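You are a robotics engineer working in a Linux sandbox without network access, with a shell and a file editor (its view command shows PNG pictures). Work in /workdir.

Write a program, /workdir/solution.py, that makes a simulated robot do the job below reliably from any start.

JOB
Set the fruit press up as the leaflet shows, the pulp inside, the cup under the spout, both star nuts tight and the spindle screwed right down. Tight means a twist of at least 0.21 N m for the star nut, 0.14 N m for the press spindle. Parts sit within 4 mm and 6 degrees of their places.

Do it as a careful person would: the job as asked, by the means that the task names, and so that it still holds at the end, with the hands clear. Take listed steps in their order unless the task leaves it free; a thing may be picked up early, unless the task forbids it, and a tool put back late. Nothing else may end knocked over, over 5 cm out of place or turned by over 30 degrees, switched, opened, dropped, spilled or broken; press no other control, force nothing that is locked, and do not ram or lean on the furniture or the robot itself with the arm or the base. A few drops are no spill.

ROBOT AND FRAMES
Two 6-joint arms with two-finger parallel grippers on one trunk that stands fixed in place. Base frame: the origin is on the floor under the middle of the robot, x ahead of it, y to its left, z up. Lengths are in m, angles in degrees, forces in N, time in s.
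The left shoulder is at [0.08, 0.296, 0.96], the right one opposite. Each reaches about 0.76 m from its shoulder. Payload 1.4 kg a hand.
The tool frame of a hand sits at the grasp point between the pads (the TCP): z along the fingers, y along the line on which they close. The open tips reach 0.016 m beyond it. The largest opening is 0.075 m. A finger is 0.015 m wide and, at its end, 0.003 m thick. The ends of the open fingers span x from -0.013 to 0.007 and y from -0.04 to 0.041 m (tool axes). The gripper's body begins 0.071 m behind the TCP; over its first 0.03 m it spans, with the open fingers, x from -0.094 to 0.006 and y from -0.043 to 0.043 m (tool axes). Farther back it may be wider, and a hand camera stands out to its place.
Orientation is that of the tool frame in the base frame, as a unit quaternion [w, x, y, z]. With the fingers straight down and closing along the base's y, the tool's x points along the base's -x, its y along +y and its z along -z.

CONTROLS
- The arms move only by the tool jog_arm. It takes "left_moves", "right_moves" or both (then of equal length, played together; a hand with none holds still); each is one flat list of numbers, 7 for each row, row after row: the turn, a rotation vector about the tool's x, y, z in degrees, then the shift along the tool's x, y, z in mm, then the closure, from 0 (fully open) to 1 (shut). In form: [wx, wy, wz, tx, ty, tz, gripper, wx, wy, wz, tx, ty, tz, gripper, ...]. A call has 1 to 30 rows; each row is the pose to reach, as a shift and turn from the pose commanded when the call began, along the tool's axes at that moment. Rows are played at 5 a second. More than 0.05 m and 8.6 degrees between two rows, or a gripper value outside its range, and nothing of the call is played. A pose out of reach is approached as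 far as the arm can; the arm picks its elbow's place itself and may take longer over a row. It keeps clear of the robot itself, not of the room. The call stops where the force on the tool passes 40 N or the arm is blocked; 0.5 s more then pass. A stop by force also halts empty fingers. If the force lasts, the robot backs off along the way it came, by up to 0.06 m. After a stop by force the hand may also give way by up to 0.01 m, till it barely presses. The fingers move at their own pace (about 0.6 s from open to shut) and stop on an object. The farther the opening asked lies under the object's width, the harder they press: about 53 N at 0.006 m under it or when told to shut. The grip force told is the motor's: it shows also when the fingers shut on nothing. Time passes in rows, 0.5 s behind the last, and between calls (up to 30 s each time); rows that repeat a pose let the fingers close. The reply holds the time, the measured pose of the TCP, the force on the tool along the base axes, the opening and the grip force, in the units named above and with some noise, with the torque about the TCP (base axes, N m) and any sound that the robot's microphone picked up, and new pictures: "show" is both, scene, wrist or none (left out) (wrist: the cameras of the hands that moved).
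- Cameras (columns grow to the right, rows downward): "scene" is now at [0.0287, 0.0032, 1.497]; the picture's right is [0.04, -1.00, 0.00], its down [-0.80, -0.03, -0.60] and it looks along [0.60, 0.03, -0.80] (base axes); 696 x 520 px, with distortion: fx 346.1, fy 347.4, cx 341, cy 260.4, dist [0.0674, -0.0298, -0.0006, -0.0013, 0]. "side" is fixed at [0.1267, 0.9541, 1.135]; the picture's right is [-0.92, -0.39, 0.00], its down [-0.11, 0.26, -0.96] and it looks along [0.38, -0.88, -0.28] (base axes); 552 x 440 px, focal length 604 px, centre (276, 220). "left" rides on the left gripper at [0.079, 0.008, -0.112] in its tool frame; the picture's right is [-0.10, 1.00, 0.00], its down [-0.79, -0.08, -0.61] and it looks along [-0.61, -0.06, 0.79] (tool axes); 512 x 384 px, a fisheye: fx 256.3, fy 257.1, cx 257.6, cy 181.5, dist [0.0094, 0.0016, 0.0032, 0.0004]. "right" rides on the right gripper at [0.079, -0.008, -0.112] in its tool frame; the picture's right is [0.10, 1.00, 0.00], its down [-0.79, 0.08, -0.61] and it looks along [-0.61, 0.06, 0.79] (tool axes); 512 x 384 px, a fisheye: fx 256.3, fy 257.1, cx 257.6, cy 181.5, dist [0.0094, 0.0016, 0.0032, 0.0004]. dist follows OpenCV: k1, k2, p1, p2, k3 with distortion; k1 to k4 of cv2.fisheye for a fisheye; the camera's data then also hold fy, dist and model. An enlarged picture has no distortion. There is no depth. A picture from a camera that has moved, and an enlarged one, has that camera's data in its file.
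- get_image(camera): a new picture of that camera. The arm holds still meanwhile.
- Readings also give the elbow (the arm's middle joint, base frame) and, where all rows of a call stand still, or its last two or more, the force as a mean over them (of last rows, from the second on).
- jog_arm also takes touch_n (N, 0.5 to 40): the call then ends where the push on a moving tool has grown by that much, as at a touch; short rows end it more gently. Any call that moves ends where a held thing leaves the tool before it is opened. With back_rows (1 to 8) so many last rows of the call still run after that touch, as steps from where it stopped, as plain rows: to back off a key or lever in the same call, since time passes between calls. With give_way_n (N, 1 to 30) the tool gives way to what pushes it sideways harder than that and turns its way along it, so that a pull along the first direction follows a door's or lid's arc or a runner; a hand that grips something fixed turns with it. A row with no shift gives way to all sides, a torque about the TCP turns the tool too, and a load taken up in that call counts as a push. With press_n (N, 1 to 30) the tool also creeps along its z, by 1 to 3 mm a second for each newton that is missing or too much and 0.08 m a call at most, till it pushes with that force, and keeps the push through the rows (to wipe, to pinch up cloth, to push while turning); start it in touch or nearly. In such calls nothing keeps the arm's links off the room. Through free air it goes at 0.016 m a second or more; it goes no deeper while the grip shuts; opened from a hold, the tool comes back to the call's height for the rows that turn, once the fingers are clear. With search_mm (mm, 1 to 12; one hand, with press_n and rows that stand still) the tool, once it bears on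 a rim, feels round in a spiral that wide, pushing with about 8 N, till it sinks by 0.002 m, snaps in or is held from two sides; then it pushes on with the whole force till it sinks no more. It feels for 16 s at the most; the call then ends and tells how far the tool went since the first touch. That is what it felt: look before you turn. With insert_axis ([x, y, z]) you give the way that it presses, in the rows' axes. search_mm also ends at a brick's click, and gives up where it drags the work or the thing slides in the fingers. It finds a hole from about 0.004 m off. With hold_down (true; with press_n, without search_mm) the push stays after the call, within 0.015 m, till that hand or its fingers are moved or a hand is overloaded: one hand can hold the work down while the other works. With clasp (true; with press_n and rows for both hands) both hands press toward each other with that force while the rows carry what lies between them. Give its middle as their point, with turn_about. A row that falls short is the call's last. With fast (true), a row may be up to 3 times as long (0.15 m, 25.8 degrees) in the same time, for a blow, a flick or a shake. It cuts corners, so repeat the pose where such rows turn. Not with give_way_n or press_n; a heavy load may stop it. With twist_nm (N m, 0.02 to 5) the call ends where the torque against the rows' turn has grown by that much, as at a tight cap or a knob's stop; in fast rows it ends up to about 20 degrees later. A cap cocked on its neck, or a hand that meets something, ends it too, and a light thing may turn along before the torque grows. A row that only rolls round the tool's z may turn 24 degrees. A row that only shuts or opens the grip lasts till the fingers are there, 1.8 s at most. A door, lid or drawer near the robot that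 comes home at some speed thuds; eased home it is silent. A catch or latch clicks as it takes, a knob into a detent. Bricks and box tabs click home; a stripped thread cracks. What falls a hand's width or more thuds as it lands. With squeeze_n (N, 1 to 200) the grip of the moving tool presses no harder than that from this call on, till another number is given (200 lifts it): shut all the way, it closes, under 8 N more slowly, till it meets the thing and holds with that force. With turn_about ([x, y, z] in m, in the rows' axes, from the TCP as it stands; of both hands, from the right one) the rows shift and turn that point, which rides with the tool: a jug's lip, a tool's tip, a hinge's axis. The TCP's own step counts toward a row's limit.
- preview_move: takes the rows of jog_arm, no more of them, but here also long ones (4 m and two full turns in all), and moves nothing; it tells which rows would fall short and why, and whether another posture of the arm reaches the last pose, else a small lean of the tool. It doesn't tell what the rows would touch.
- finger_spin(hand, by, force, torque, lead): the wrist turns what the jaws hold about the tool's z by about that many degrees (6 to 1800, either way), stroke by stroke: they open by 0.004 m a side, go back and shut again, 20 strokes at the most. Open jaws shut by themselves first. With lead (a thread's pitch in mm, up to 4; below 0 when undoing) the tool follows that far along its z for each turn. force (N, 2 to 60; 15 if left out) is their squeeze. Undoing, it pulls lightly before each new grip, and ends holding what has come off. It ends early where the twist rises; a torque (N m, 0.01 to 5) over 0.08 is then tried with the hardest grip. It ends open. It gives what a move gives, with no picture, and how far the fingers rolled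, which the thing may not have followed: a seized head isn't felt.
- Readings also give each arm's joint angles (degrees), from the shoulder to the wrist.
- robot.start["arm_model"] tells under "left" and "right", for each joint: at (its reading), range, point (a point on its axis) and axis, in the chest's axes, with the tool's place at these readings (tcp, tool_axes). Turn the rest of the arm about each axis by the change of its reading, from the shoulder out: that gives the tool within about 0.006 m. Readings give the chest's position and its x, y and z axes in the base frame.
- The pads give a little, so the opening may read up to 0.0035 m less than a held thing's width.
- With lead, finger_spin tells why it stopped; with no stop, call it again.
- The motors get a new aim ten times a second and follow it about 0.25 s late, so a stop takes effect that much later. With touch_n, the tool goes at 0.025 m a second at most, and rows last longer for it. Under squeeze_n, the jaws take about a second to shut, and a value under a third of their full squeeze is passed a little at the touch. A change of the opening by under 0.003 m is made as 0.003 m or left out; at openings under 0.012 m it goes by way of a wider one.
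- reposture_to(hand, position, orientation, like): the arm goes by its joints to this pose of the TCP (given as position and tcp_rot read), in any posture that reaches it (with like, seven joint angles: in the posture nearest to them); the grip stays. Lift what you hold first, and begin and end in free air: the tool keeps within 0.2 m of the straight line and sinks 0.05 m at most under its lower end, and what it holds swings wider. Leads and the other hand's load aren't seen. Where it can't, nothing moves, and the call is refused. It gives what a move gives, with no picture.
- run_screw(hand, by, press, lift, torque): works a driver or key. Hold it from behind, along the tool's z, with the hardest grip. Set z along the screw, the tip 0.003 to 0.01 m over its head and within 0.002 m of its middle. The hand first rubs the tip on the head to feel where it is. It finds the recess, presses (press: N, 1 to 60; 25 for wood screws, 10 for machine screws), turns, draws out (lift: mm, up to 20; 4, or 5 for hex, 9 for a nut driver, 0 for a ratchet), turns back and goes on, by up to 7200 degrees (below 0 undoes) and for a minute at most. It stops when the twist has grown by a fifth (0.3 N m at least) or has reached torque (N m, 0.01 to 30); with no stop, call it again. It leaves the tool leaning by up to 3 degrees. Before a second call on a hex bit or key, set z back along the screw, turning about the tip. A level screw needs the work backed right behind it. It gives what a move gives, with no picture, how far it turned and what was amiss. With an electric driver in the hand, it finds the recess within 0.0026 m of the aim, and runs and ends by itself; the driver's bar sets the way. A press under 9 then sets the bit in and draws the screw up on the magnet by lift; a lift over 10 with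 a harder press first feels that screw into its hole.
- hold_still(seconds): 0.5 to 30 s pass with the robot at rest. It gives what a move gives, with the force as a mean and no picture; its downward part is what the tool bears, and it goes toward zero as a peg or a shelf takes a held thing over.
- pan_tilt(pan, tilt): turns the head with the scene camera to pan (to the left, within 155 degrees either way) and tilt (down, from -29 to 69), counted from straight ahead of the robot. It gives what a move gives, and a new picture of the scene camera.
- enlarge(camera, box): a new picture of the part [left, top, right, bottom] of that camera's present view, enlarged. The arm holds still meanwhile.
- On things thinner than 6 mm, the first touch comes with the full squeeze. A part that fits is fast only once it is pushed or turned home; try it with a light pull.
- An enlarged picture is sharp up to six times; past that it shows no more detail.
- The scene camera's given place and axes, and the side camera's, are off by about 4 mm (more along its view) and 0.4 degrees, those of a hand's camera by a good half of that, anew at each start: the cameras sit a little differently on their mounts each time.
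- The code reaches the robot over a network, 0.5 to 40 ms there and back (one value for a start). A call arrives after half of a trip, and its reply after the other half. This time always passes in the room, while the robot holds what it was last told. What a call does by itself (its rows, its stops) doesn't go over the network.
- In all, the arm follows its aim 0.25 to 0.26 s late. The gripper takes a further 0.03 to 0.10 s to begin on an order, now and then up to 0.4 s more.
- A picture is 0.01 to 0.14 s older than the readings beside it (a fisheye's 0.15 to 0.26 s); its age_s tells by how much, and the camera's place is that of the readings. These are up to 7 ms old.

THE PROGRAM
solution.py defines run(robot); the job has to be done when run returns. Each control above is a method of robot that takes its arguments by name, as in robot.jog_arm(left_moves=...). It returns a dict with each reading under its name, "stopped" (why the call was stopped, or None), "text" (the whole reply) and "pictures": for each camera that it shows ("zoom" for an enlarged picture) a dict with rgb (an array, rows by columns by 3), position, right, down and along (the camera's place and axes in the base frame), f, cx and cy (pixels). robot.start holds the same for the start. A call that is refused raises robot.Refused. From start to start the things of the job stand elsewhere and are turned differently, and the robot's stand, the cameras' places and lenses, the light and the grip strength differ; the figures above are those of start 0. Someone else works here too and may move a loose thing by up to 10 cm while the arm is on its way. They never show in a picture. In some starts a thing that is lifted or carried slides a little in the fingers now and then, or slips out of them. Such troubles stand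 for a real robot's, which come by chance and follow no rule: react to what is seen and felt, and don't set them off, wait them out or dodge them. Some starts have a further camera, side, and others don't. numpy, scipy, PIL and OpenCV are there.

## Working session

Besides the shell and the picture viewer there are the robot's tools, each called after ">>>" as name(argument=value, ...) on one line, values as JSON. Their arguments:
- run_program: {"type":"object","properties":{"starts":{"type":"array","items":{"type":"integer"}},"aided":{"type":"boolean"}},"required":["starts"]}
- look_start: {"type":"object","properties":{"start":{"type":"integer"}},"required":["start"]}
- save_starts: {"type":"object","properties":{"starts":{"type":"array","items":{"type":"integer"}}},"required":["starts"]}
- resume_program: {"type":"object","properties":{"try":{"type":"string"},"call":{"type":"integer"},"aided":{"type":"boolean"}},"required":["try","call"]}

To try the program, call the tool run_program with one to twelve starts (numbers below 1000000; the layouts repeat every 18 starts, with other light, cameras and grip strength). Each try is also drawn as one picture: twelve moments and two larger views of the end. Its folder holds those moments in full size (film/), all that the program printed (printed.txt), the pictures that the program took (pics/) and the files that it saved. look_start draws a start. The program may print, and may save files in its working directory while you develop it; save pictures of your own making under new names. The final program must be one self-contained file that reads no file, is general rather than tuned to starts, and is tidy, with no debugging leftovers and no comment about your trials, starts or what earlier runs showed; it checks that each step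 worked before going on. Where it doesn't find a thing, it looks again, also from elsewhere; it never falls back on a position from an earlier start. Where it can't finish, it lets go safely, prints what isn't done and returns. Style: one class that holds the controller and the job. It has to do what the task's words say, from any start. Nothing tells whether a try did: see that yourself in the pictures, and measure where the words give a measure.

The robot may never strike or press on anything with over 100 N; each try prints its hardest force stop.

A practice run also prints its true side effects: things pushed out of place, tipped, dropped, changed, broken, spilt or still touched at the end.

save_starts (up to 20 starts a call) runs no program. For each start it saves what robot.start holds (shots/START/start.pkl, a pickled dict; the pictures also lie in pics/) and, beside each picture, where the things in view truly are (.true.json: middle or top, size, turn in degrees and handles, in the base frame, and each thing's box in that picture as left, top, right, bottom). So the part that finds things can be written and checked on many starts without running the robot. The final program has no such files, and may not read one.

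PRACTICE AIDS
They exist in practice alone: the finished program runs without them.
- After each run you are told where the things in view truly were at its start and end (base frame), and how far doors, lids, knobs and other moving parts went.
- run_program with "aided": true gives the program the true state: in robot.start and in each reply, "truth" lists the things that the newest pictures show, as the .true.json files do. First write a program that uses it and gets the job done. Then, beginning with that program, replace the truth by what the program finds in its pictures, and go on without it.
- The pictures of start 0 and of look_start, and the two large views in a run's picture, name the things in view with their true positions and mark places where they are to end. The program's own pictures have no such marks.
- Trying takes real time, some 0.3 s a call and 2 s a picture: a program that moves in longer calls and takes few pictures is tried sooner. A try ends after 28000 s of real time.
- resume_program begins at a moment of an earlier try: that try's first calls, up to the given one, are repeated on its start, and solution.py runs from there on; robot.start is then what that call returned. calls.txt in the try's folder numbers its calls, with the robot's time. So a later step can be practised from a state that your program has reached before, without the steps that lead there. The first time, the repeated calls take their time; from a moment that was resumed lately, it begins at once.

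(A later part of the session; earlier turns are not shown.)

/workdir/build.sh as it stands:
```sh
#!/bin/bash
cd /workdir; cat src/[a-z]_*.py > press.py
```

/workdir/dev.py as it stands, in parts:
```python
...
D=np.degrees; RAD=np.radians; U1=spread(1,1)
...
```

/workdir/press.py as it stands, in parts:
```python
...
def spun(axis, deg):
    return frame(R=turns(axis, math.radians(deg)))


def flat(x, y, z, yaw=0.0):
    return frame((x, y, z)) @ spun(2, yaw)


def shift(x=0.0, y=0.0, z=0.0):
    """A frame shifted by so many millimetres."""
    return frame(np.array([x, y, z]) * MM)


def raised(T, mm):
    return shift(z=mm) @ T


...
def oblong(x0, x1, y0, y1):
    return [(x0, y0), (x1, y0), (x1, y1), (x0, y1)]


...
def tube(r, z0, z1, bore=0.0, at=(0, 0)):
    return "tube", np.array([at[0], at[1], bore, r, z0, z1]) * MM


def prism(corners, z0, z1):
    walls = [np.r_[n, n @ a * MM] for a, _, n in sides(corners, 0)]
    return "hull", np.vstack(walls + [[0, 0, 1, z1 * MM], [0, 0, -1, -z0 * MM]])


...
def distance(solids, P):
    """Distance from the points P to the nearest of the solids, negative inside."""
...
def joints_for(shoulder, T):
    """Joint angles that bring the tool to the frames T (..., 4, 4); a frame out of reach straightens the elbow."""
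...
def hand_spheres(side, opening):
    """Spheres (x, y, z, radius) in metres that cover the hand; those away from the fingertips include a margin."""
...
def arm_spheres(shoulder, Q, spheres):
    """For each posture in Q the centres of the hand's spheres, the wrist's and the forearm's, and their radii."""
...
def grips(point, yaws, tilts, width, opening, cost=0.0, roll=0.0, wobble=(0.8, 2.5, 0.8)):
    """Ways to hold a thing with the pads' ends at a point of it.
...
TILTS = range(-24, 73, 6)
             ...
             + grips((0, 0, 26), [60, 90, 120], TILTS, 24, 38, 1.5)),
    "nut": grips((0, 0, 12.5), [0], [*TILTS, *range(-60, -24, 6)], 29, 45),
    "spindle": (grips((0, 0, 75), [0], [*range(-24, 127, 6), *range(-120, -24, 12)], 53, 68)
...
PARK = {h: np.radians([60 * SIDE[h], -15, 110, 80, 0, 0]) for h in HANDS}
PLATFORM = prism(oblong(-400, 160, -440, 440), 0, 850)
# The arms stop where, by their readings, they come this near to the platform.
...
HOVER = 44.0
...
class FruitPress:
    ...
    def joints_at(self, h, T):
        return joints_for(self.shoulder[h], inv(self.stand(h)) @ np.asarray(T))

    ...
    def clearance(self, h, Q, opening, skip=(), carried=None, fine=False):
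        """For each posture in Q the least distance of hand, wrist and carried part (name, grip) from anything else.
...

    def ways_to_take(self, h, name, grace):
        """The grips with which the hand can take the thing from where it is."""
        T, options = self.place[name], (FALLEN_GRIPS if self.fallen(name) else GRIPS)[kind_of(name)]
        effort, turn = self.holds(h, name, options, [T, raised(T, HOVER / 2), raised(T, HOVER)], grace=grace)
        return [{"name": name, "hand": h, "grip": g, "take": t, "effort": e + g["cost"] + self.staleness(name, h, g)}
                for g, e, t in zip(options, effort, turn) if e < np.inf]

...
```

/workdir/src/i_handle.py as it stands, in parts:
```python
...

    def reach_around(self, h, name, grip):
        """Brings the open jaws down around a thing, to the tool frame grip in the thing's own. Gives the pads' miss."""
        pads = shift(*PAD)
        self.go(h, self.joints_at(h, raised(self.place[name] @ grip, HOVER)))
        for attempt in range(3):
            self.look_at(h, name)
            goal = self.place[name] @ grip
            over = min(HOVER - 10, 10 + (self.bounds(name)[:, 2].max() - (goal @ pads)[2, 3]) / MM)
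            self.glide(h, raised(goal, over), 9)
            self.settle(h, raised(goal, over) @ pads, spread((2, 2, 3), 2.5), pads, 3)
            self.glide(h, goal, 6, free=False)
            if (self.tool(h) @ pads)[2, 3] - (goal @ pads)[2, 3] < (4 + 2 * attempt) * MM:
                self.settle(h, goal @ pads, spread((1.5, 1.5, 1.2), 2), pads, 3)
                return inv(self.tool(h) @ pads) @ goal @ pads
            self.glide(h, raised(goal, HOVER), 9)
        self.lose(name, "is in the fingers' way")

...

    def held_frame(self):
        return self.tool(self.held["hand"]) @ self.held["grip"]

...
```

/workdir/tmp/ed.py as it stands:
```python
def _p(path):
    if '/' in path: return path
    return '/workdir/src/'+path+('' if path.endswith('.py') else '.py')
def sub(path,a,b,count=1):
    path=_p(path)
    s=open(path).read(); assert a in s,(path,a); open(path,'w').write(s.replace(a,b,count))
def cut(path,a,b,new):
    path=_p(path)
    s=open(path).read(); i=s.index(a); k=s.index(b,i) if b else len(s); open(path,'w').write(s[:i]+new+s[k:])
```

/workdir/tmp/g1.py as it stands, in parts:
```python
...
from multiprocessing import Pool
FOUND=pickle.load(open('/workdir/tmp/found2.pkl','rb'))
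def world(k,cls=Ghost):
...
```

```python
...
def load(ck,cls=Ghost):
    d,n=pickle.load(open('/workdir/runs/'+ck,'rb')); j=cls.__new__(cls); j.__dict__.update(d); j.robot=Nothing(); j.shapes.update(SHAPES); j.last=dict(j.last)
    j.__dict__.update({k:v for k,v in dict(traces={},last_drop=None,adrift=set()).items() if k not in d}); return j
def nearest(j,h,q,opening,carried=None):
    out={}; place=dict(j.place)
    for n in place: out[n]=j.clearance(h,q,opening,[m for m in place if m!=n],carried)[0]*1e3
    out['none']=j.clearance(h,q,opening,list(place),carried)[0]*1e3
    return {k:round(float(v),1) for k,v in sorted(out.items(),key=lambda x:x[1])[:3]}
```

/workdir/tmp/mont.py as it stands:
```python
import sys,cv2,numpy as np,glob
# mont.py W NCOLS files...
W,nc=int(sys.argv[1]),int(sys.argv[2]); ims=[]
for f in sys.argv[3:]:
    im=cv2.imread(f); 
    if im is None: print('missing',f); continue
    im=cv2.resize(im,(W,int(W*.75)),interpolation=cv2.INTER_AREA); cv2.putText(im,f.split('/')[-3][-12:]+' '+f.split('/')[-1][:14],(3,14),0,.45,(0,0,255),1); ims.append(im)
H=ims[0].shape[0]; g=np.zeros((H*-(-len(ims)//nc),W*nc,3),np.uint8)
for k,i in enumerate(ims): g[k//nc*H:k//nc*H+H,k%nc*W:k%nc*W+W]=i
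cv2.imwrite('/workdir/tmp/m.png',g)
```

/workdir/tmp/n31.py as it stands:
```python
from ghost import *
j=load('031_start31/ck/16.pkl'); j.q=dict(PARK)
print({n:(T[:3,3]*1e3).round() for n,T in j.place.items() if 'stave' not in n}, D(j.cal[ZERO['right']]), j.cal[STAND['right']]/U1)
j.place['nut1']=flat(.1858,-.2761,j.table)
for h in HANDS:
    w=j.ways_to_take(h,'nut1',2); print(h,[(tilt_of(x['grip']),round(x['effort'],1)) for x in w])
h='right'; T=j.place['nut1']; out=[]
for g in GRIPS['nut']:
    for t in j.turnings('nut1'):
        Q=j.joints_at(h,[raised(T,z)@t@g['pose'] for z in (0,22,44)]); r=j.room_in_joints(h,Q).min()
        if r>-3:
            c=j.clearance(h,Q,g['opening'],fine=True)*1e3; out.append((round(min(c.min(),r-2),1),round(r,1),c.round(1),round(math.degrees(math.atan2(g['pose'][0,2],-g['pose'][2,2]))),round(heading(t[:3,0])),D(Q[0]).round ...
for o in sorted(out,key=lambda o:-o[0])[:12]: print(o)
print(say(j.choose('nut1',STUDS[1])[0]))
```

>>> resume_program(try="031_start31", call=678, aided=true)

```text
start 31: the program ran to its end; ended at 1745 s after 267 calls; force stops 0; side effects: none; picture: runs/039_start31/film.png
truly, at the start (base frame, m): press base middle [0.379, -0.142, 0.838], turned -94.0 degrees; oak stave middle [0.325, 0.216, 0.791], turned -114.0 degrees; oak stave middle [0.31, 0.183, 0.791], turned -114.0 degrees; oak stave middle [0.296, 0.151, 0.791], turned -114.0 degrees; oak stave middle [0.281, 0.118, 0.791], turned -114.0 degrees; oak stave middle [0.266, 0.085, 0.791], turned -114.0 degrees; oak stave middle [0.372, 0.195, 0.791], turned -114.0 degrees; oak stave middle [0.358, 0.162, 0.791], turned -114.0 degrees; oak stave middle [0.343, 0.129, 0.791], turned -114.0 degrees; oak stave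 middle [0.328, 0.096, 0.791], turned -114.0 degrees; oak stave middle [0.313, 0.064, 0.791], turned -114.0 degrees; strainer dish middle [0.346, -0.459, 0.749], turned -90.0 degrees; apple pulp parcel middle [0.55, -0.167, 0.767], turned 39.0 degrees; top hoop middle [0.517, -0.385, 0.748], turned -106.0 degrees; pressing plate middle [0.358, -0.328, 0.757], turned -88.0 degrees; cross beam middle [0.244, -0.462, 0.752], turned -101.0 degrees
truly, at the end (base frame, m): press base middle [0.379, -0.143, 0.838], turned -94.0 degrees; oak stave middle [0.362, -0.125, 0.837], turned 68.0 degrees; oak stave middle [0.377, -0.184, 0.837], turned 140.0 degrees; oak stave middle [0.455, -0.164, 0.837], turned -112.0 degrees; oak stave middle [0.458, -0.132, 0.837], turned -76.0 degrees; oak stave middle [0.413, -0.095, 0.837], turned 176.0 degrees; oak stave middle [0.36, -0.157, 0.837], turned 103.0 degrees; oak stave middle [0.383, -0.102, 0.837], turned -148.0 degrees; oak stave middle [0.435, -0.188, 0.837], turned -148.0 degrees; oak stave middle [0.441, -0.106, 0.837], turned 140.0 degrees; oak stave middle [0.406, -0.195, 0.837], turned 176.0 degrees; strainer dish middle [0.408, -0.144, 0.801], turned -52.0 degrees; apple pulp parcel middle [0.409, -0.145, 0.823], turned 96.0 degrees; top hoop middle [0.41, -0.145, 0.878], turned -94.0 degrees; pressing plate middle [0.407, -0.145, 0.867], turned -3.0 degrees; cross beam middle [0.409, -0.145, 0.92], turned 86.0 degrees
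Trying again: the nut1 is in the fingers' way.
Trying again: the arm is blocked.
Trying again: the nut1 is in the fingers' way.
Trying again: the nut1 is in the fingers' way.
Trying again: the nut1 is in the fingers' way.
Trying again: the nut1 is in the fingers' way.
Trying again: the nut1 is in the fingers' way.
Trying again: the nut1 is in the fingers' way.
Stopped: too many attempts have failed. Not done: the second star nut, the spindle, the cup.
```

```bash
cd /workdir; head -60 runs/039_start31/log.txt | cut -c1-210
```

```text
[680 1371s]   fix_aim set()
[682 1372s]   base scene True share 0.71 moved 0.0 0.7 -0.3 -0.0 -0.1 -0.1 | base -0.4 0.7 -0.1 -0.1
[690 1378s]   fix_aim set()
[692 1380s] inspect nut1 188.0 -276.5 True 186.5 -276.1 741.4
[692 1380s] FOUND nut1 186.5 -276.1 741.4 lean 0
[692 1380s] CHOOSE nut1 -> seat right tilt 48 w 29 drop 0 via (0, 0, 25) effort 2.5 at 186.5 -276.1
[692 1380s] CHOOSE nut1 -> seat right tilt 48 w 29 drop 0 via (0, 0, 25) effort 2.5 at 186.5 -276.1
[694 1386s]   fix_aim set()
[696 1387s]   measure nut1 0.86/0.86 0.8 -1.3 1.2 0.0 0.0 -0.0
[696 1387s]   looked 
[697 1389s]   glide 1.9 -1.1 -28.5 err -0.4 0.4 0.5 -0.0 0.0 0.1 F -3.6 0.8 4.0 
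[698 1391s]   glide 0.4 -0.4 -16.1 err -0.6 0.4 13.6 0.2 1.4 0.1 F -2.0 0.8 11.8 
[699 1393s]   glide 0.6 -0.4 30.4 err 1.1 -0.7 -2.1 -0.2 0.1 0.3 F 4.2 0.5 -3.5 
[701 1394s]   measure nut1 0.87/0.87 0.1 -0.3 0.6 0.0 0.0 -0.0
[701 1394s]   looked 
[702 1396s]   glide -1.0 0.4 -25.8 err -0.4 -0.3 1.4 -0.1 0.2 0.1 F -3.9 0.3 3.6 
[703 1398s]   glide 0.4 0.3 -17.0 err -0.4 -0.3 12.4 0.1 1.1 0.1 F -2.9 -0.9 11.8 
[704 1400s]   glide 0.4 0.3 31.6 err 0.7 -0.0 -1.9 -0.1 -0.2 0.0 F 4.4 -0.8 -3.6 
[706 1401s]   measure nut1 0.87/0.87 -0.4 0.5 0.4 0.0 0.0 -0.0
[706 1401s]   looked 
[707 1404s]   glide -1.0 0.6 -26.2 err -1.0 0.4 0.6 0.1 -0.2 0.2 F -3.3 -0.8 3.4 
[708 1406s]   glide 1.0 -0.4 -16.2 err -1.4 0.5 12.7 0.1 1.3 0.1 F -3.6 0.8 10.4 
[709 1408s]   glide 1.4 -0.5 31.3 err 1.0 0.1 -1.4 -0.1 0.1 0.1 F 3.8 0.1 -4.4 
PRINT Trying again: the nut1 is in the fingers' way. 
[712 1415s]   fix_aim set()
[714 1416s]   base scene True share 0.73 moved 0.0 0.0 -0.1 0.0 -0.0 -0.0 | base -0.1 0.0 -0.0 -0.0
[716 1417s]   base scene True share 0.72 moved 0.0 -0.0 -0.0 0.0 -0.0 0.0 | base -0.1 -0.0 -0.0 0.0
[717 1417s]   measure nut1 0.58/0.54 0.2 1.3 -0.1 0.0 -0.0 -0.0
[717 1417s]   measure nut1 0.58/0.54 0.2 1.3 0.0 0.0 -0.0 -0.0
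[717 1417s]   measure nut1 0.58/0.54 0.2 1.3 0.0 0.0 -0.0 0.0
[717 1417s]   sight scene nut1 False
[725 1424s]   fix_aim set()
[727 1425s]   measure nut1 0.81/0.81 -1.4 -0.5 -0.1 0.0 -0.0 -0.0
[727 1425s]   sight right nut1 True
[727 1425s] inspect nut1 187.8 -276.5 True 185.6 -277.6 743.5
[727 1425s] FOUND nut1 185.6 -277.6 743.5 lean 0
[727 1425s] CHOOSE nut1 -> seat right tilt 18 w 29 drop 0 via (0, 0, 25) effort 1.9 at 185.6 -277.6
[727 1425s] CHOOSE nut1 -> seat right tilt 18 w 29 drop 0 via (0, 0, 25) effort 1.9 at 185.6 -277.6
[727 1425s] CHOOSE nut1 -> seat right tilt 18 w 29 drop 0 via (0, 0, 25) effort 1.9 at 185.6 -277.6
[729 1430s]   fix_aim set()
[731 1435s]   fix_aim set()
[733 1437s]   fix_aim set()
PRINT Trying again: the arm is blocked. 
[736 1444s]   fix_aim set()
[738 1445s]   base scene True share 0.72 moved 0.0 0.0 -0.0 0.0 -0.0 0.0 | base -0.0 -0.0 -0.0 0.0
[738 1445s] CHOOSE nut1 -> seat right tilt 48 w 29 drop 0 via (0, 0, 25) effort 2.0 at 185.6 -277.6
[738 1445s] CHOOSE nut1 -> seat right tilt 48 w 29 drop 0 via (0, 0, 25) effort 2.0 at 185.6 -277.6
[738 1445s] CHOOSE nut1 -> seat right tilt 48 w 29 drop 0 via (0, 0, 25) effort 2.0 at 185.6 -277.6
[740 1451s]   fix_aim set()
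[742 1452s]   measure nut1 0.86/0.86 1.6 -0.0 0.2 0.0 -0.0 -0.0
[742 1452s]   looked 
[743 1455s]   glide 1.0 0.1 -28.6 err -1.1 -0.7 0.5 0.3 0.0 0.1 F -3.1 -0.3 4.0 
[744 1457s]   glide 1.1 0.7 -16.1 err -0.9 -0.2 13.1 0.0 1.5 -0.2 F -4.2 -0.5 10.4 
[745 1459s]   glide 0.9 0.2 30.9 err 0.9 -0.0 -0.6 0.1 -0.1 -0.0 F 4.0 -1.1 -5.0 
[747 1460s]   measure nut1 0.87/0.87 -0.7 -0.0 0.0 0.0 0.0 -0.0
[747 1460s]   looked 
[748 1462s]   glide -1.5 -0.0 -27.7 err -0.4 -0.1 0.5 -0.1 -0.0 -0.0 F -3.6 0.9 4.0 
[749 1464s]   glide 0.4 0.1 -16.1 err 0.2 0.1 12.2 0.2 1.2 -0.0 F -3.0 -0.6 11.7 
[750 1466s]   glide -0.2 -0.1 31.8 err 0.3 -0.1 -0.1 -0.0 -0.0 0.0 F 4.8 -0.6 -4.2 
[752 1467s]   measure nut1 0.87/0.87 0.4 -0.2 0.1 0.0 0.0 0.0
```

```bash
cd /workdir; cat > tmp/n32.py <<'EOF'
from ghost import *
j=load('031_start31/ck/16.pkl'); j.q=dict(PARK)
j.place['nut1']=T=flat(.1862,-.2765,j.table); h='right'; out=[]
for yaw,tilt,roll in itertools.product(range(-40,41,5),range(-42,-5,6),(0,-8,8,-16,16)):
    g=grips((0,0,12.5),[yaw],[tilt],29,45)[0]['pose']@shift(*PAD)@spun(0,roll)@shift(*-PAD)
    Q=j.joints_at(h,[raised(T,z)@g for z in (0,22,44)])
    c=j.clearance(h,Q,45,fine=True)*1e3; out.append((c.min(),yaw,tilt,roll,c.round(1),Q[np.argmin(c)]))
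out.sort(key=lambda o:-o[0])
for o in out[:8]+[o for o in out if o[3]==0][:8]: print(o[1:5],D(o[5]).round(),nearest(j,h,o[5],45))
EOF
cd tmp; timeout 300 python n32.py | cut -c1-200
```

```text
(0, -42, -8, array([3.3, 3.8, 4. ])) [ -0.  49. 119.  55.   8.  -0.] {'base': 1.1, 'rack': 1.1, 'block': 1.1}
(0, -36, -8, array([2.5, 2.8, 3. ])) [ -0.  43. 125.  49.   8.  -0.] {'base': 0.8, 'rack': 0.8, 'block': 0.8}
(0, -18, -8, array([2.3, 2.9, 3.2])) [ -0.  25. 141.  32.   8.  -0.] {'base': 0.8, 'rack': 0.8, 'block': 0.8}
(0, -30, -8, array([2.1, 2.3, 2.5])) [ -0.  37. 130.  43.   8.  -0.] {'base': 0.7, 'rack': 0.7, 'block': 0.7}
(0, -24, -8, array([2.1, 2.4, 2.6])) [ -0.  31. 136.  38.   8.  -0.] {'base': 0.7, 'rack': 0.7, 'block': 0.7}
(-5, -12, 8, array([1.7, 1.7, 1.7])) [ 11.  20. 145.  29.  -4.  16.] {'base': 1.0, 'rack': 1.0, 'block': 1.0}
(-10, -42, 0, array([-1.1, -1. , -0.9])) [ -1.  48. 120.  54.   6.   7.] {'base': -0.4, 'rack': -0.4, 'block': -0.4}
(5, -18, -8, array([-1.4, -1.3, -1.3])) [  2.  25. 141.  33.   7.  -3.] {'beam': -1.4, 'base': 0.8, 'rack': 0.8}
(-10, -42, 0, array([-1.1, -1. , -0.9])) [ -1.  48. 120.  54.   6.   7.] {'base': -0.4, 'rack': -0.4, 'block': -0.4}
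(-10, -36, 0, array([-2.9, -2.7, -2.6])) [ -0.  42. 125.  49.   6.   8.] {'base': -1.0, 'rack': -1.0, 'block': -1.0}
(-10, -30, 0, array([-4.1, -4. , -3.8])) [  0.  36. 131.  43.   5.   9.] {'base': -1.4, 'rack': -1.4, 'block': -1.4}
(10, -18, 0, array([-4.3, -4.4, -4.4])) [ 10.  15. 139.  44.   0.  -0.] {'beam': -4.4, 'nut0': 0.2, 'base': 0.4}
(-10, -24, 0, array([-4.9, -4.7, -4.5])) [  1.  30. 136.  37.   5.  10.] {'base': -1.6, 'rack': -1.6, 'block': -1.6}
(-10, -18, 0, array([-5.2, -5. , -4.7])) [  2.  25. 142.  32.   4.  11.] {'base': -1.7, 'rack': -1.7, 'block': -1.7}
(15, -18, 0, array([-5.7, -5.4, -5.2])) [ 12.  25. 141.  33.  -1.  -3.] {'base': -1.9, 'rack': -1.9, 'block': -1.9}
(-10, -12, 0, array([-5.8, -5.6, -5.3])) [  3.  19. 147.  27.   3.  12.] {'base': -5.3, 'rack': -5.3, 'block': -5.3}
```

View /workdir/runs/039_start31/film.png

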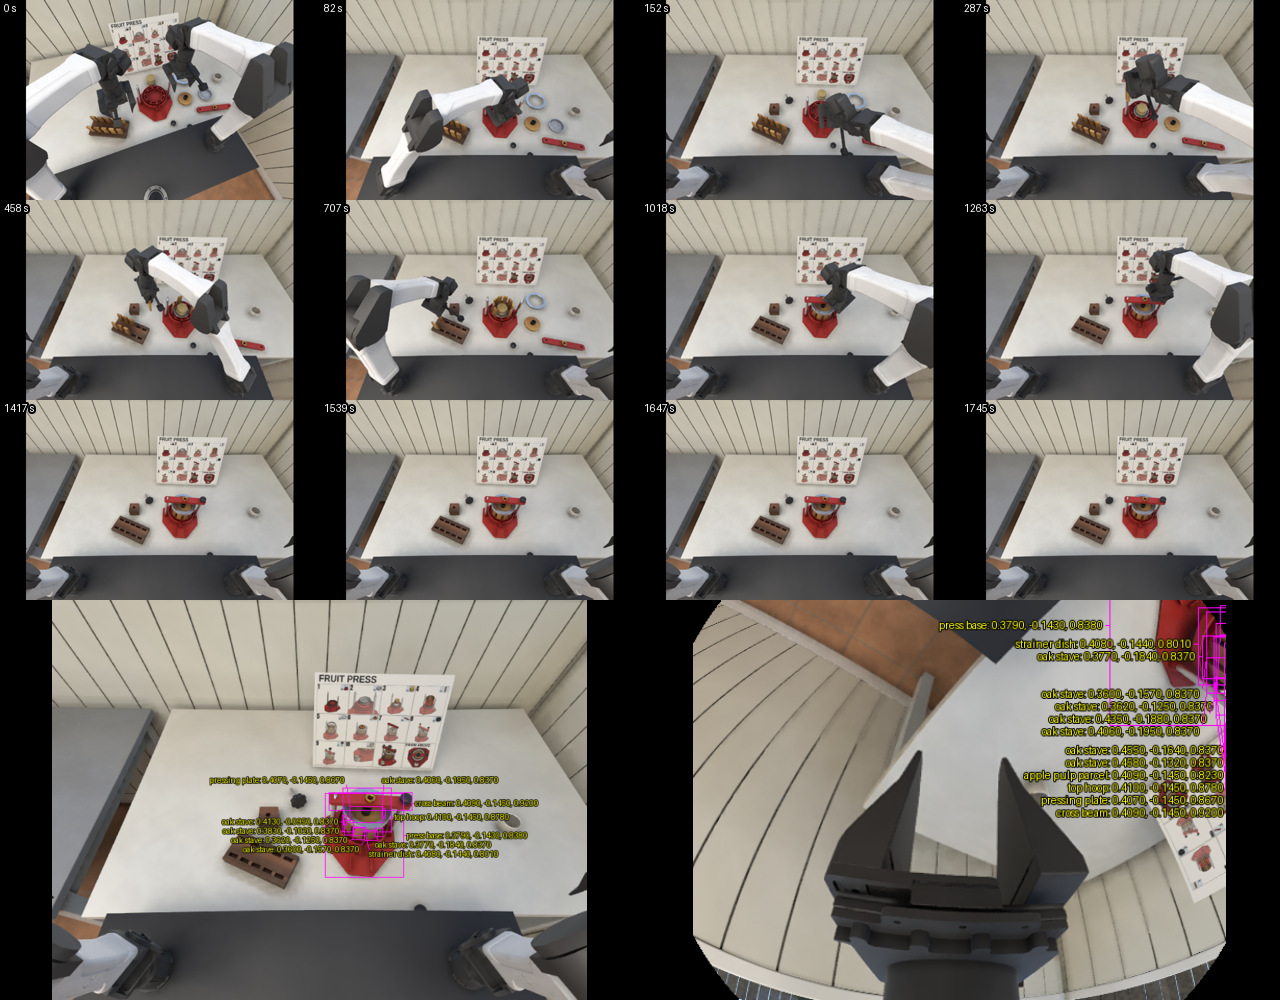

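```bash
cd /workdir; cat > tmp/pv2.py <<'EOF'
from ghost import *
O=pickle.load(open('/workdir/runs/037_start31/pv.pkl','rb'))
sh=np.array([.06,-.3,.96]); S=hand_spheres(-1,45); PP=[]; ok=[]
for T,c,t in O:
    P,R=arm_spheres(sh,joints_for(sh,T)[None],S); P=P[0]
    if (distance([tube(58,850,1050,at=(60,-300))],P[:-2])-R[:-2]).min()<0: continue
    PP.append(P); ok.append('short' not in t)
ok=np.array(ok)
for z0 in (0,760,770,780,790,800,810,820,830):
    d=np.array([(distance([prism(oblong(-400,160,-440,440),z0,850)],P)-R).min() for P in PP])*1e3
    e=[(int(((d>g)!=ok).sum()),g) for g in np.arange(-6,12,.5)]
    print(z0,min(e),'max rejected %.1f min accepted %.1f'%(d[~ok].max(),d[ok].min()))
EOF
cd tmp; python pv2.py
```

```text
0 (17, np.float64(-3.0)) max rejected 1.9 min accepted -7.6
760 (10, np.float64(1.0)) max rejected 1.9 min accepted -4.3
770 (6, np.float64(1.0)) max rejected 1.9 min accepted -2.2
780 (4, np.float64(1.0)) max rejected 1.9 min accepted -0.0
790 (3, np.float64(1.5)) max rejected 2.0 min accepted 1.1
800 (3, np.float64(3.0)) max rejected 3.9 min accepted 1.1
810 (5, np.float64(4.5)) max rejected 6.7 min accepted 1.1
820 (8, np.float64(4.5)) max rejected 10.9 min accepted 1.1
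830 (11, np.float64(4.0)) max rejected 13.5 min accepted 1.1
```

```bash
cd /workdir; grep -n "def raised" -A3 src/a_frames.py; grep -n "PLATFORM" src/*.py | cut -c1-170; cat > tmp/e4.py <<'EOF'
import sys; sys.path.insert(0,'/workdir/tmp')
from ed import *
sub('f_core','PLATFORM = prism(oblong(-400, 160, -440, 440), 0, 850)','PLATFORM = prism(oblong(-400, 160, -440, 440), 785, 850)')
sub('c_parts','[*TILTS, *range(-60, -24, 6)], 29, 45)','[*TILTS, -30, -36], 29, 45)')
sub('h_plan','[T, raised(T, HOVER / 2), raised(T, HOVER)], grace=grace)','[T, self.above(T, HOVER / 2), self.above(T, HOVER)], grace=grace)')
sub('h_plan','''    def ways_to_take(''','''    def above(self, T, mm):
        """The frame T so much higher, and farther from the robot's platform if it lies close to that."""
        return shift(mm * np.interp(T[0, 3], [0.19, 0.23], [0.35, 0]), 0, mm) @ T

    def ways_to_take(''')
s=open('/workdir/src/i_handle.py').read()
a=s.index('    def reach_around'); b=s.index('    def held_frame')
s=s[:a]+s[a:b].replace('raised(','self.above(')+s[b:]
open('/workdir/src/i_handle.py','w').write(s)
EOF
python tmp/e4.py; ./build.sh; cd tmp; sed -i 's/raised(T,z)/j.above(T,z)/' n31.py; timeout 300 python n31.py | cut -c1-200 | sed -n '2,9p;16,$p'
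```

```text
60:def raised(T, mm):
61-    return shift(z=mm) @ T
62-
63-
src/f_core.py:11:PLATFORM = prism(oblong(-400, 160, -440, 440), 0, 850)
src/f_core.py:299:        d[near] = np.minimum(distance(body, P[near]), distance([PLATFORM], P[near]) - margin)
src/g_see.py:28:            out.append(([PLATFORM], np.eye(4), -4 * MM))
src/g_see.py:102:            others = [(self.shape_of(n)["solids"], T, 0.0) for n, T in self.place.items()] + [([PLATFORM], np.eye(4), 0.0)]
src/i_handle.py:113:        things = [(self.shape_of(n)["solids"], T, -4 * MM) for n, T in self.place.items()] + [([PLATFORM], np.eye(4), 0.0)]
left []
right [(24, np.float64(0.5)), (18, np.float64(0.8)), (30, np.float64(0.5)), (36, np.float64(0.4))]
(np.float64(9.5), np.float64(27.9), array([ 9.5, 14.1, 28.5]), -36, -15, array([ -3.,  42., 126.,  48.,   7.,  10.]), {'base': 3.2, 'rack': 3.2, 'block': 3.2})
(np.float64(5.9), np.float64(32.6), array([ 5.9, 12.9, 26.8]), -30, -15, array([ -2.,  36., 131.,  42.,   7.,  11.]), {'base': 2.0, 'rack': 2.0, 'block': 2.0})
(np.float64(2.9), np.float64(36.6), array([ 2.9, 12.1, 26.5]), -24, -15, array([ -1.,  30., 137.,  37.,   6.,  12.]), {'base': 1.0, 'rack': 1.0, 'block': 1.0})
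(np.float64(-0.2), np.float64(32.3), array([-0.2, 11.8, 22.4]), -18, -15, array([ -0.,  24., 142.,  32.,   5.,  14.]), {'base': -0.1, 'rack': -0.1, 'block': -0.1})
(np.float64(-1.1), np.float64(30.3), array([-1.1,  0.8, 24.1]), -36, -30, array([-10.,  41., 129.,  45.,  11.,  16.]), {'base': -0.4, 'rack': -0.4, 'block': -0.4})
(np.float64(-5.5), np.float64(26.9), array([-5.5,  3.9, 11.1]), -12, -15, array([  1.,  18., 148.,  26.,   3.,  15.]), {'base': -3.1, 'rack': -3.1, 'block': -3.1})
CHOOSE nut1 -> seat right tilt 36 w 29 drop 0 via (0, 0, 25) effort 0.8 at 185.8 -276.1
right tilt 36 w 29 drop 0 via (0, 0, 25) effort 0.8
```

>>> resume_program(try="031_start31", call=678, aided=true)

```text
start 31: the program ran to its end; ended at 3218 s after 731 calls; force stops 0; side effects: none; picture: runs/040_start31/film.png
truly, at the start (base frame, m): press base middle [0.379, -0.142, 0.838], turned -94.0 degrees; oak stave middle [0.325, 0.216, 0.791], turned -114.0 degrees; oak stave middle [0.31, 0.183, 0.791], turned -114.0 degrees; oak stave middle [0.296, 0.151, 0.791], turned -114.0 degrees; oak stave middle [0.281, 0.118, 0.791], turned -114.0 degrees; oak stave middle [0.266, 0.085, 0.791], turned -114.0 degrees; oak stave middle [0.372, 0.195, 0.791], turned -114.0 degrees; oak stave middle [0.358, 0.162, 0.791], turned -114.0 degrees; oak stave middle [0.343, 0.129, 0.791], turned -114.0 degrees; oak stave middle [0.328, 0.096, 0.791], turned -114.0 degrees; oak stave middle [0.313, 0.064, 0.791], turned -114.0 degrees; strainer dish middle [0.346, -0.459, 0.749], turned -90.0 degrees; apple pulp parcel middle [0.55, -0.167, 0.767], turned 39.0 degrees; top hoop middle [0.517, -0.385, 0.748], turned -106.0 degrees; pressing plate middle [0.358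, -0.328, 0.757], turned -88.0 degrees; cross beam middle [0.244, -0.462, 0.752], turned -101.0 degrees
truly, at the end (base frame, m): press base middle [0.38, -0.144, 0.838], turned -94.0 degrees; oak stave middle [0.363, -0.127, 0.837], turned 68.0 degrees; oak stave middle [0.377, -0.185, 0.837], turned 140.0 degrees; oak stave middle [0.456, -0.165, 0.837], turned -112.0 degrees; oak stave middle [0.459, -0.134, 0.837], turned -76.0 degrees; oak stave middle [0.413, -0.096, 0.837], turned 176.0 degrees; oak stave middle [0.361, -0.158, 0.837], turned 103.0 degrees; oak stave middle [0.383, -0.103, 0.837], turned -148.0 degrees; oak stave middle [0.436, -0.189, 0.837], turned -148.0 degrees; oak stave middle [0.442, -0.107, 0.837], turned 140.0 degrees; oak stave middle [0.406, -0.196, 0.837], turned 176.0 degrees; strainer dish middle [0.409, -0.145, 0.801], turned -52.0 degrees; apple pulp parcel middle [0.41, -0.146, 0.823], turned 96.0 degrees; top hoop middle [0.41, -0.146, 0.878], turned -94.0 degrees; pressing plate middle [0.408, -0.146, 0.867], turned -3.0 degrees; cross beam middle [0.409, -0.146, 0.92], turned 85.0 degrees
Trying again: the spindle is not seen in its place.
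Trying again: the spindle is not where it was.
Trying again: the spindle is not where it was.
Trying again: the spindle is not to be found.
Trying again: the spindle is not where it was.
Trying again: the spindle is not where it was.
Trying again: the spindle is not to be found.
Trying again: the spindle is not where it was.
Stopped: too many attempts have failed. Not done: the spindle, the cup.
```

```bash
cd /workdir; head -30 runs/040_start31/log.txt | cut -c1-160; grep -E "CHOOSE|SITS|PRINT|FOUND|END|sweep|settle False|screw seen" runs/040_start31/log.txt | cut -c1-160
```

```text
[680 1371s]   fix_aim set()
[682 1372s]   base scene True share 0.70 moved 0.0 0.7 -0.3 -0.0 -0.1 -0.1 | base -0.4 0.7 -0.1 -0.1
[690 1379s]   fix_aim set()
[692 1380s] inspect nut1 188.0 -276.4 True 186.7 -276.2 741.4
[692 1380s] FOUND nut1 186.7 -276.2 741.4 lean 0
[692 1380s] CHOOSE nut1 -> seat right tilt 30 w 29 drop 0 via (0, 0, 25) effort 0.8 at 186.7 -276.2
[694 1386s]   fix_aim set()
[696 1387s]   measure nut1 0.89/0.89 -0.2 -0.9 0.8 0.0 0.0 -0.0
[696 1387s]   looked 
[697 1389s]   glide -11.3 0.3 -27.9 err 1.9 0.2 0.2 0.0 -0.5 0.1 F -0.2 0.2 3.4 
[698 1391s]   glide -7.3 -0.2 -15.8 err 1.2 0.1 -0.2 -0.1 -0.4 0.0 F 1.2 0.7 2.7 
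[699 1393s]   close 1 gap 28.5 36.1
[703 1405s]   fix_aim set()
[705 1406s]   measure nut1 0.90/0.83 1.2 -0.0 0.5 0.1 0.4 0.0
[705 1406s]   held 0.8 0.3 0.9 0.8 2.2 0.8 
[708 1415s]   fix_aim set()
[710 1416s]   base right True share 0.65 moved 0.1 0.8 -0.0 0.0 -0.1 0.1 | base 0.0 0.2 -0.0 0.0
[710 1416s]   measure nut1 0.88/0.82 0.3 0.1 -0.1 -0.2 -0.2 -0.0
[710 1416s]   held 0.8 0.3 0.8 0.8 2.2 0.8 
[711 1419s]   glide 0.1 -1.1 -29.6 err -0.5 0.5 0.7 0.0 0.0 0.2 F 1.8 3.9 2.5 
[713 1420s]   base right True share 0.62 moved -0.1 -0.1 0.0 -0.0 -0.0 0.0 | base -0.0 -0.0 -0.0 0.0
[713 1420s]   measure nut1 0.90/0.83 0.1 -0.1 -0.0 -0.1 -0.1 -0.0
[713 1420s]   held 0.7 0.3 0.7 0.8 2.1 0.8 
[714 1422s]   glide 0.3 -0.4 -9.7 err -0.5 -0.0 0.4 -0.1 -0.1 -0.1 F 0.7 1.4 4.2 
[718 1428s]   rest 2 -0.0 -0.0 -0.0 -0.0 0.0 0.1 q 49.4 28.6 77.7 71.9 -27.8 -94.2
[719 1428s]   base right True share 0.64 moved 0.1 -0.4 0.1 -0.0 -0.0 0.0 | base -0.0 -0.1 -0.0 0.0
[719 1428s]   measure nut1 0.82/0.82 0.2 -0.5 0.2 0.2 0.0 0.0
[719 1428s]   sight right nut1 True
[719 1428s] SITS nut1 True 0.2 -0.5 0.2 target
[719 1428s] sweep nut1 right 24 [292.5 217.5 142.5]
[692 1380s] FOUND nut1 186.7 -276.2 741.4 lean 0
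[692 1380s] CHOOSE nut1 -> seat right tilt 30 w 29 drop 0 via (0, 0, 25) effort 0.8 at 186.7 -276.2
[719 1428s] SITS nut1 True 0.2 -0.5 0.2 target
[719 1428s] sweep nut1 right 24 [292.5 217.5 142.5]
[724 1439s]   screw seen 191.74425999097977 counted 191.0
[741 1490s]   screw seen 189.54983202233055 counted 189.4
[760 1550s]   screw seen 187.523659211271 counted 187.4
[789 1617s]   screw seen 186.01969471613887 counted 185.9
[819 1698s]   screw seen 184.23989978288523 counted 184.4
[871 1784s]   screw seen 184.32072620027373 counted 184.3
[885 1822s] FOUND spindle 574.3 74.3 745.2 lean 73
[885 1822s] CHOOSE spindle -> seat right tilt 36 w 53 drop 0 via (0, 0, 62) effort 1.0 at 574.3 74.3
[917 1892s] SITS spindle False -0.2 -0.1 0.0 target
PRINT Trying again: the spindle is not seen in its place. 
[955 2009s] FOUND spindle 410.3 126.8 745.2 lean 72
[955 2009s] CHOOSE spindle -> seat left tilt 72 w 53 drop 0 via (0, 0, 62) effort 1.5 at 410.3 126.8
PRINT Trying again: the spindle is not where it was. 
[997 2135s] FOUND spindle 472.1 161.8 745.1 lean 72
[997 2135s] CHOOSE spindle -> seat right tilt 48 w 53 drop 0 via (0, 0, 62) effort 1.5 at 472.1 161.8
PRINT Trying again: the spindle is not where it was. 
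PRINT Trying again: the spindle is not to be found. 
[1175 2597s] FOUND spindle 506.1 -239.2 745.1 lean 72
[1175 2597s] CHOOSE spindle -> seat right tilt 78 w 53 drop 0 via (0, 0, 62) effort 1.8 at 506.1 -239.2
PRINT Trying again: the spindle is not where it was. 
[1217 2721s] FOUND spindle 424.8 -187.6 745.1 lean 72
[1217 2721s] CHOOSE spindle -> seat right tilt 30 w 53 drop 0 via (0, 0, 62) effort 0.6 at 424.8 -187.6
PRINT Trying again: the spindle is not where it was. 
PRINT Trying again: the spindle is not to be found. 
[1394 3172s] FOUND spindle 378.7 -247.9 745.1 lean 72
[1394 3172s] CHOOSE spindle -> seat left tilt 60 w 53 drop 0 via (0, 0, 62) effort 2.2 at 378.7 -247.9
PRINT Trying again: the spindle is not where it was. 
PRINT Stopped: too many attempts have failed. Not done: the spindle, the cup. 
[1407 3217s] END cpu 566
```

```bash
cd /workdir; awk '/CHOOSE spindle -> seat right tilt 36/{f=1} f{print} /FOUND spindle 410/{exit}' runs/040_start31/log.txt | grep -v fix_aim | cut -c1-150 | head -90; ls -la --time-style=full-iso runs/040_start31/ | head
```

```text
[885 1822s] CHOOSE spindle -> seat right tilt 36 w 53 drop 0 via (0, 0, 62) effort 1.0 at 574.3 74.3
[892 1846s]   measure spindle 0.52/0.52 -0.1 -0.4 2.9 -0.0 0.0 0.0
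[892 1846s]   looked 
[893 1848s]   glide 2.0 -1.0 -3.2 err -0.5 -0.0 -1.9 0.3 -0.1 0.1 F 0.8 2.6 3.8 
[894 1850s]   glide 0.5 0.0 -32.1 err -0.6 -0.8 -0.9 0.0 -0.0 0.0 F 1.6 1.0 2.9 
[895 1852s]   close 1 gap 52.6 35.7
[901 1865s]   measure spindle 0.54/0.54 -0.7 -0.1 0.2 0.1 0.1 0.1
[901 1865s]   measure spindle 0.56/0.56 -1.0 -0.0 0.4 0.3 0.2 -0.0
[901 1865s]   held 2.2 1.1 1.8 0.8 2.0 0.8 
[905 1872s]   base right True share 0.80 moved 0.1 1.2 0.1 0.1 -0.0 -0.1 | base 0.0 0.3 0.1 -0.0
[905 1872s]   measure spindle 0.51/0.51 0.1 -0.3 0.2 -0.3 -0.0 -0.2
[905 1872s]   measure spindle 0.53/0.53 0.1 1.1 0.7 0.7 0.0 0.0
[905 1872s]   held 2.0 1.1 1.6 0.8 1.7 0.8 
[906 1876s]   glide 0.7 1.6 -32.5 err 0.3 -1.1 1.6 -0.2 -0.3 -0.0 F 4.4 -1.9 2.1 
[908 1877s]   base right True share 0.69 moved -0.3 0.2 0.1 0.0 -0.0 0.0 | base -0.1 0.0 0.0 0.0
[908 1877s]   measure spindle 0.44/0.44 -0.0 -0.0 0.0 -0.0 -0.0 0.2
[908 1877s]   measure spindle 0.47/0.47 0.1 2.0 0.8 1.7 0.0 -0.3
[908 1877s]   held 1.8 1.1 1.5 0.8 1.6 0.8 
[911 1883s]   settle True 3 0.4 -1.2 1.4 -0.2 -0.3 0.1 -> -0.2 -0.0 0.3 -0.6 -0.5 0.8
[912 1885s]   glide 0.9 -0.8 -9.3 err -0.9 -1.3 -2.3 -0.3 0.4 -0.2 F 1.4 0.3 2.9 
[913 1888s]   glide 0.3 0.8 -33.4 err -0.9 -0.3 2.3 -0.0 0.1 -0.0 F -0.3 -0.7 5.5 
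[917 1892s]   base right True share 0.56 moved 0.7 0.1 -0.1 0.0 -0.0 0.0 | base 0.2 0.1 -0.0 0.0
[917 1892s]   measure spindle 0.40/0.40 -0.5 -0.1 0.9 0.2 -0.6 0.5
[917 1892s]   measure spindle 0.42/0.42 -0.6 0.0 1.2 0.4 -0.6 0.1
[917 1892s]   measure spindle 0.40/0.40 -1.7 0.1 2.2 0.7 0.2 6.6
[917 1892s]   sight right spindle False
[917 1892s] SITS spindle False -0.2 -0.1 0.0 target
PRINT Trying again: the spindle is not seen in its place. 
[922 1902s]   base scene True share 0.70 moved -0.1 -0.1 -0.0 -0.0 -0.0 0.0 | base -0.2 -0.1 -0.0 0.0
[924 1904s]   base scene True share 0.71 moved -0.0 -0.0 -0.0 -0.0 -0.0 -0.0 | base -0.1 -0.0 -0.0 -0.0
[925 1904s]   measure spindle 0.69/0.64 0.0 0.3 -0.4 0.4 0.2 -0.5
[925 1904s]   sight scene spindle True
[926 1904s]   measure spindle 0.00/0.00 0.0 0.0 0.0 0.0 0.0 0.0
[926 1904s]   measure spindle 0.00/0.00 0.0 0.0 0.0 0.0 0.0 0.0
[926 1904s]   measure spindle 0.06/0.08 -39.7 26.0 -0.2 -0.0 -0.0 -9.4
[926 1904s]   sight scene spindle False
[932 1904s] inspect spindle 411.7 -143.4 False 
[936 1932s] inspect spindle 565.6 -203.4 False 
[940 1960s] inspect spindle 285.3 -702.1 False 
[946 1992s] inspect spindle 537.0 585.7 False 
[946 1992s] inspect spindle 411.7 -143.4 False 
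[950 2001s]   rest 2 -0.0 0.2 -0.3 0.3 0.0 -0.0 q -32.8 46.9 52.1 66.6 9.0 73.0
[951 2001s]   measure spindle 0.00/0.07 0.0 0.0 0.0 0.0 0.0 0.0
[951 2001s]   measure spindle 0.00/0.07 0.0 0.0 0.0 0.0 0.0 0.0
[951 2001s]   measure spindle 0.00/0.07 0.0 0.0 0.0 0.0 0.0 0.0
[951 2001s]   sight left spindle False
[951 2001s] inspect spindle 574.3 73.9 False 
[951 2001s] inspect spindle 411.7 -143.4 False 
[955 2009s]   measure spindle 0.00/0.00 0.0 0.0 0.0 0.0 0.0 0.0
[955 2009s]   measure spindle 0.00/0.00 0.0 0.0 0.0 0.0 0.0 0.0
[955 2009s]   measure spindle 0.00/0.00 0.0 0.0 0.0 0.0 0.0 0.0
[955 2009s]   sight left spindle False
[955 2009s] inspect spindle 574.3 73.9 True 410.3 126.8 745.2
[955 2009s] FOUND spindle 410.3 126.8 745.2 lean 72
total 1356
drwxr-xr-x   6 agent agent    4096 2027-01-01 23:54:26.667787738 +0000 .
drwxr-xr-x 102 agent agent    4096 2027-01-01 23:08:01.591670268 +0000 ..
-rw-r--r--   1 agent agent   30693 1970-01-01 00:00:00.000000000 +0000 calls.txt
drwxr-xr-x   2 agent agent    4096 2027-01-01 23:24:07.321892615 +0000 ck
drwxr-xr-x   2 agent agent    4096 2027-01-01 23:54:26.391787726 +0000 film
-rw-r--r--   1 agent agent 1267075 1970-01-01 00:00:00.000000000 +0000 film.png
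drwxr-xr-x   2 agent agent    4096 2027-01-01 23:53:04.002844885 +0000 fit
-rw-r--r--   1 agent agent   30869 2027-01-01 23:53:19.247784894 +0000 log.txt
drwxr-xr-x   2 agent agent   20480 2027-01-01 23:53:21.355784983 +0000 pics
```

```bash
cd /workdir; top -bn1 | head -12; nproc; cd runs/040_start31; ls pics | grep -E "^0?9[2-9][0-9]|^10[0-1][0-9]" | grep png | tr '\n' ' '; cd /workdir; python tmp/mont.py 500 3 runs/040_start31/fit/{0892,0901,0908,0917,0925,0955}.jpg
```

```text
top - 00:06:07 up  6:38,  0 users,  load average: 0.04, 0.04, 0.13
Tasks: 78 total, 1 running, 77 sleep, 0 d-sleep, 0 stopped, 0 zombie
%Cpu(s):  0.0 us,  0.0 sy,  0.0 ni,100.0 id,  0.0 wa,  0.0 hi,  0.0 si,  0.0 st 
MiB Mem :   3984.7 total,   3711.7 free,    321.0 used,    152.0 buff/cache     
MiB Swap:      0.0 total,      0.0 free,      0.0 used.   3663.7 avail Mem 

  PID USER      PR  NI    VIRT    RES    SHR S  %CPU  %MEM     TIME+ COMMAND
    1 root      10 -10   65244  13388  10044 S   0.0   0.3   2:22.72 process_a+
    2 root      20   0       0      0      0 S   0.0   0.0   0:00.00 kthreadd
    3 root      20   0       0      0      0 S   0.0   0.0   0:00.00 pool_work+
    4 root       0 -20       0      0      0 I   0.0   0.0   0:00.00 kworker/R+
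    5 root       0 -20       0      0      0 I   0.0   0.0   0:00.00 kworker/R+
2
1002_zoom.png 1008_zoom.png 1013_zoom.png 1018_zoom.png 931_zoom.png 935_scene.png 936_zoom.png 937_zoom.png 938_zoom.png 939_zoom.png 940_zoom.png 941_zoom.png 942_zoom.png 946_zoom.png 953_zoom.png 962_zoom.png 966_zoom.png 969_zoom.png 979_zoom.png 983_scene.png 984_zoom.png 985_scene.png 986_zoom.png 987_zoom.png 988_zoom.png 989_zoom.png 990_zoom.png 991_zoom.png 992_zoom.png 993_zoom.png 994_zoom.png 998_zoom.png 
```

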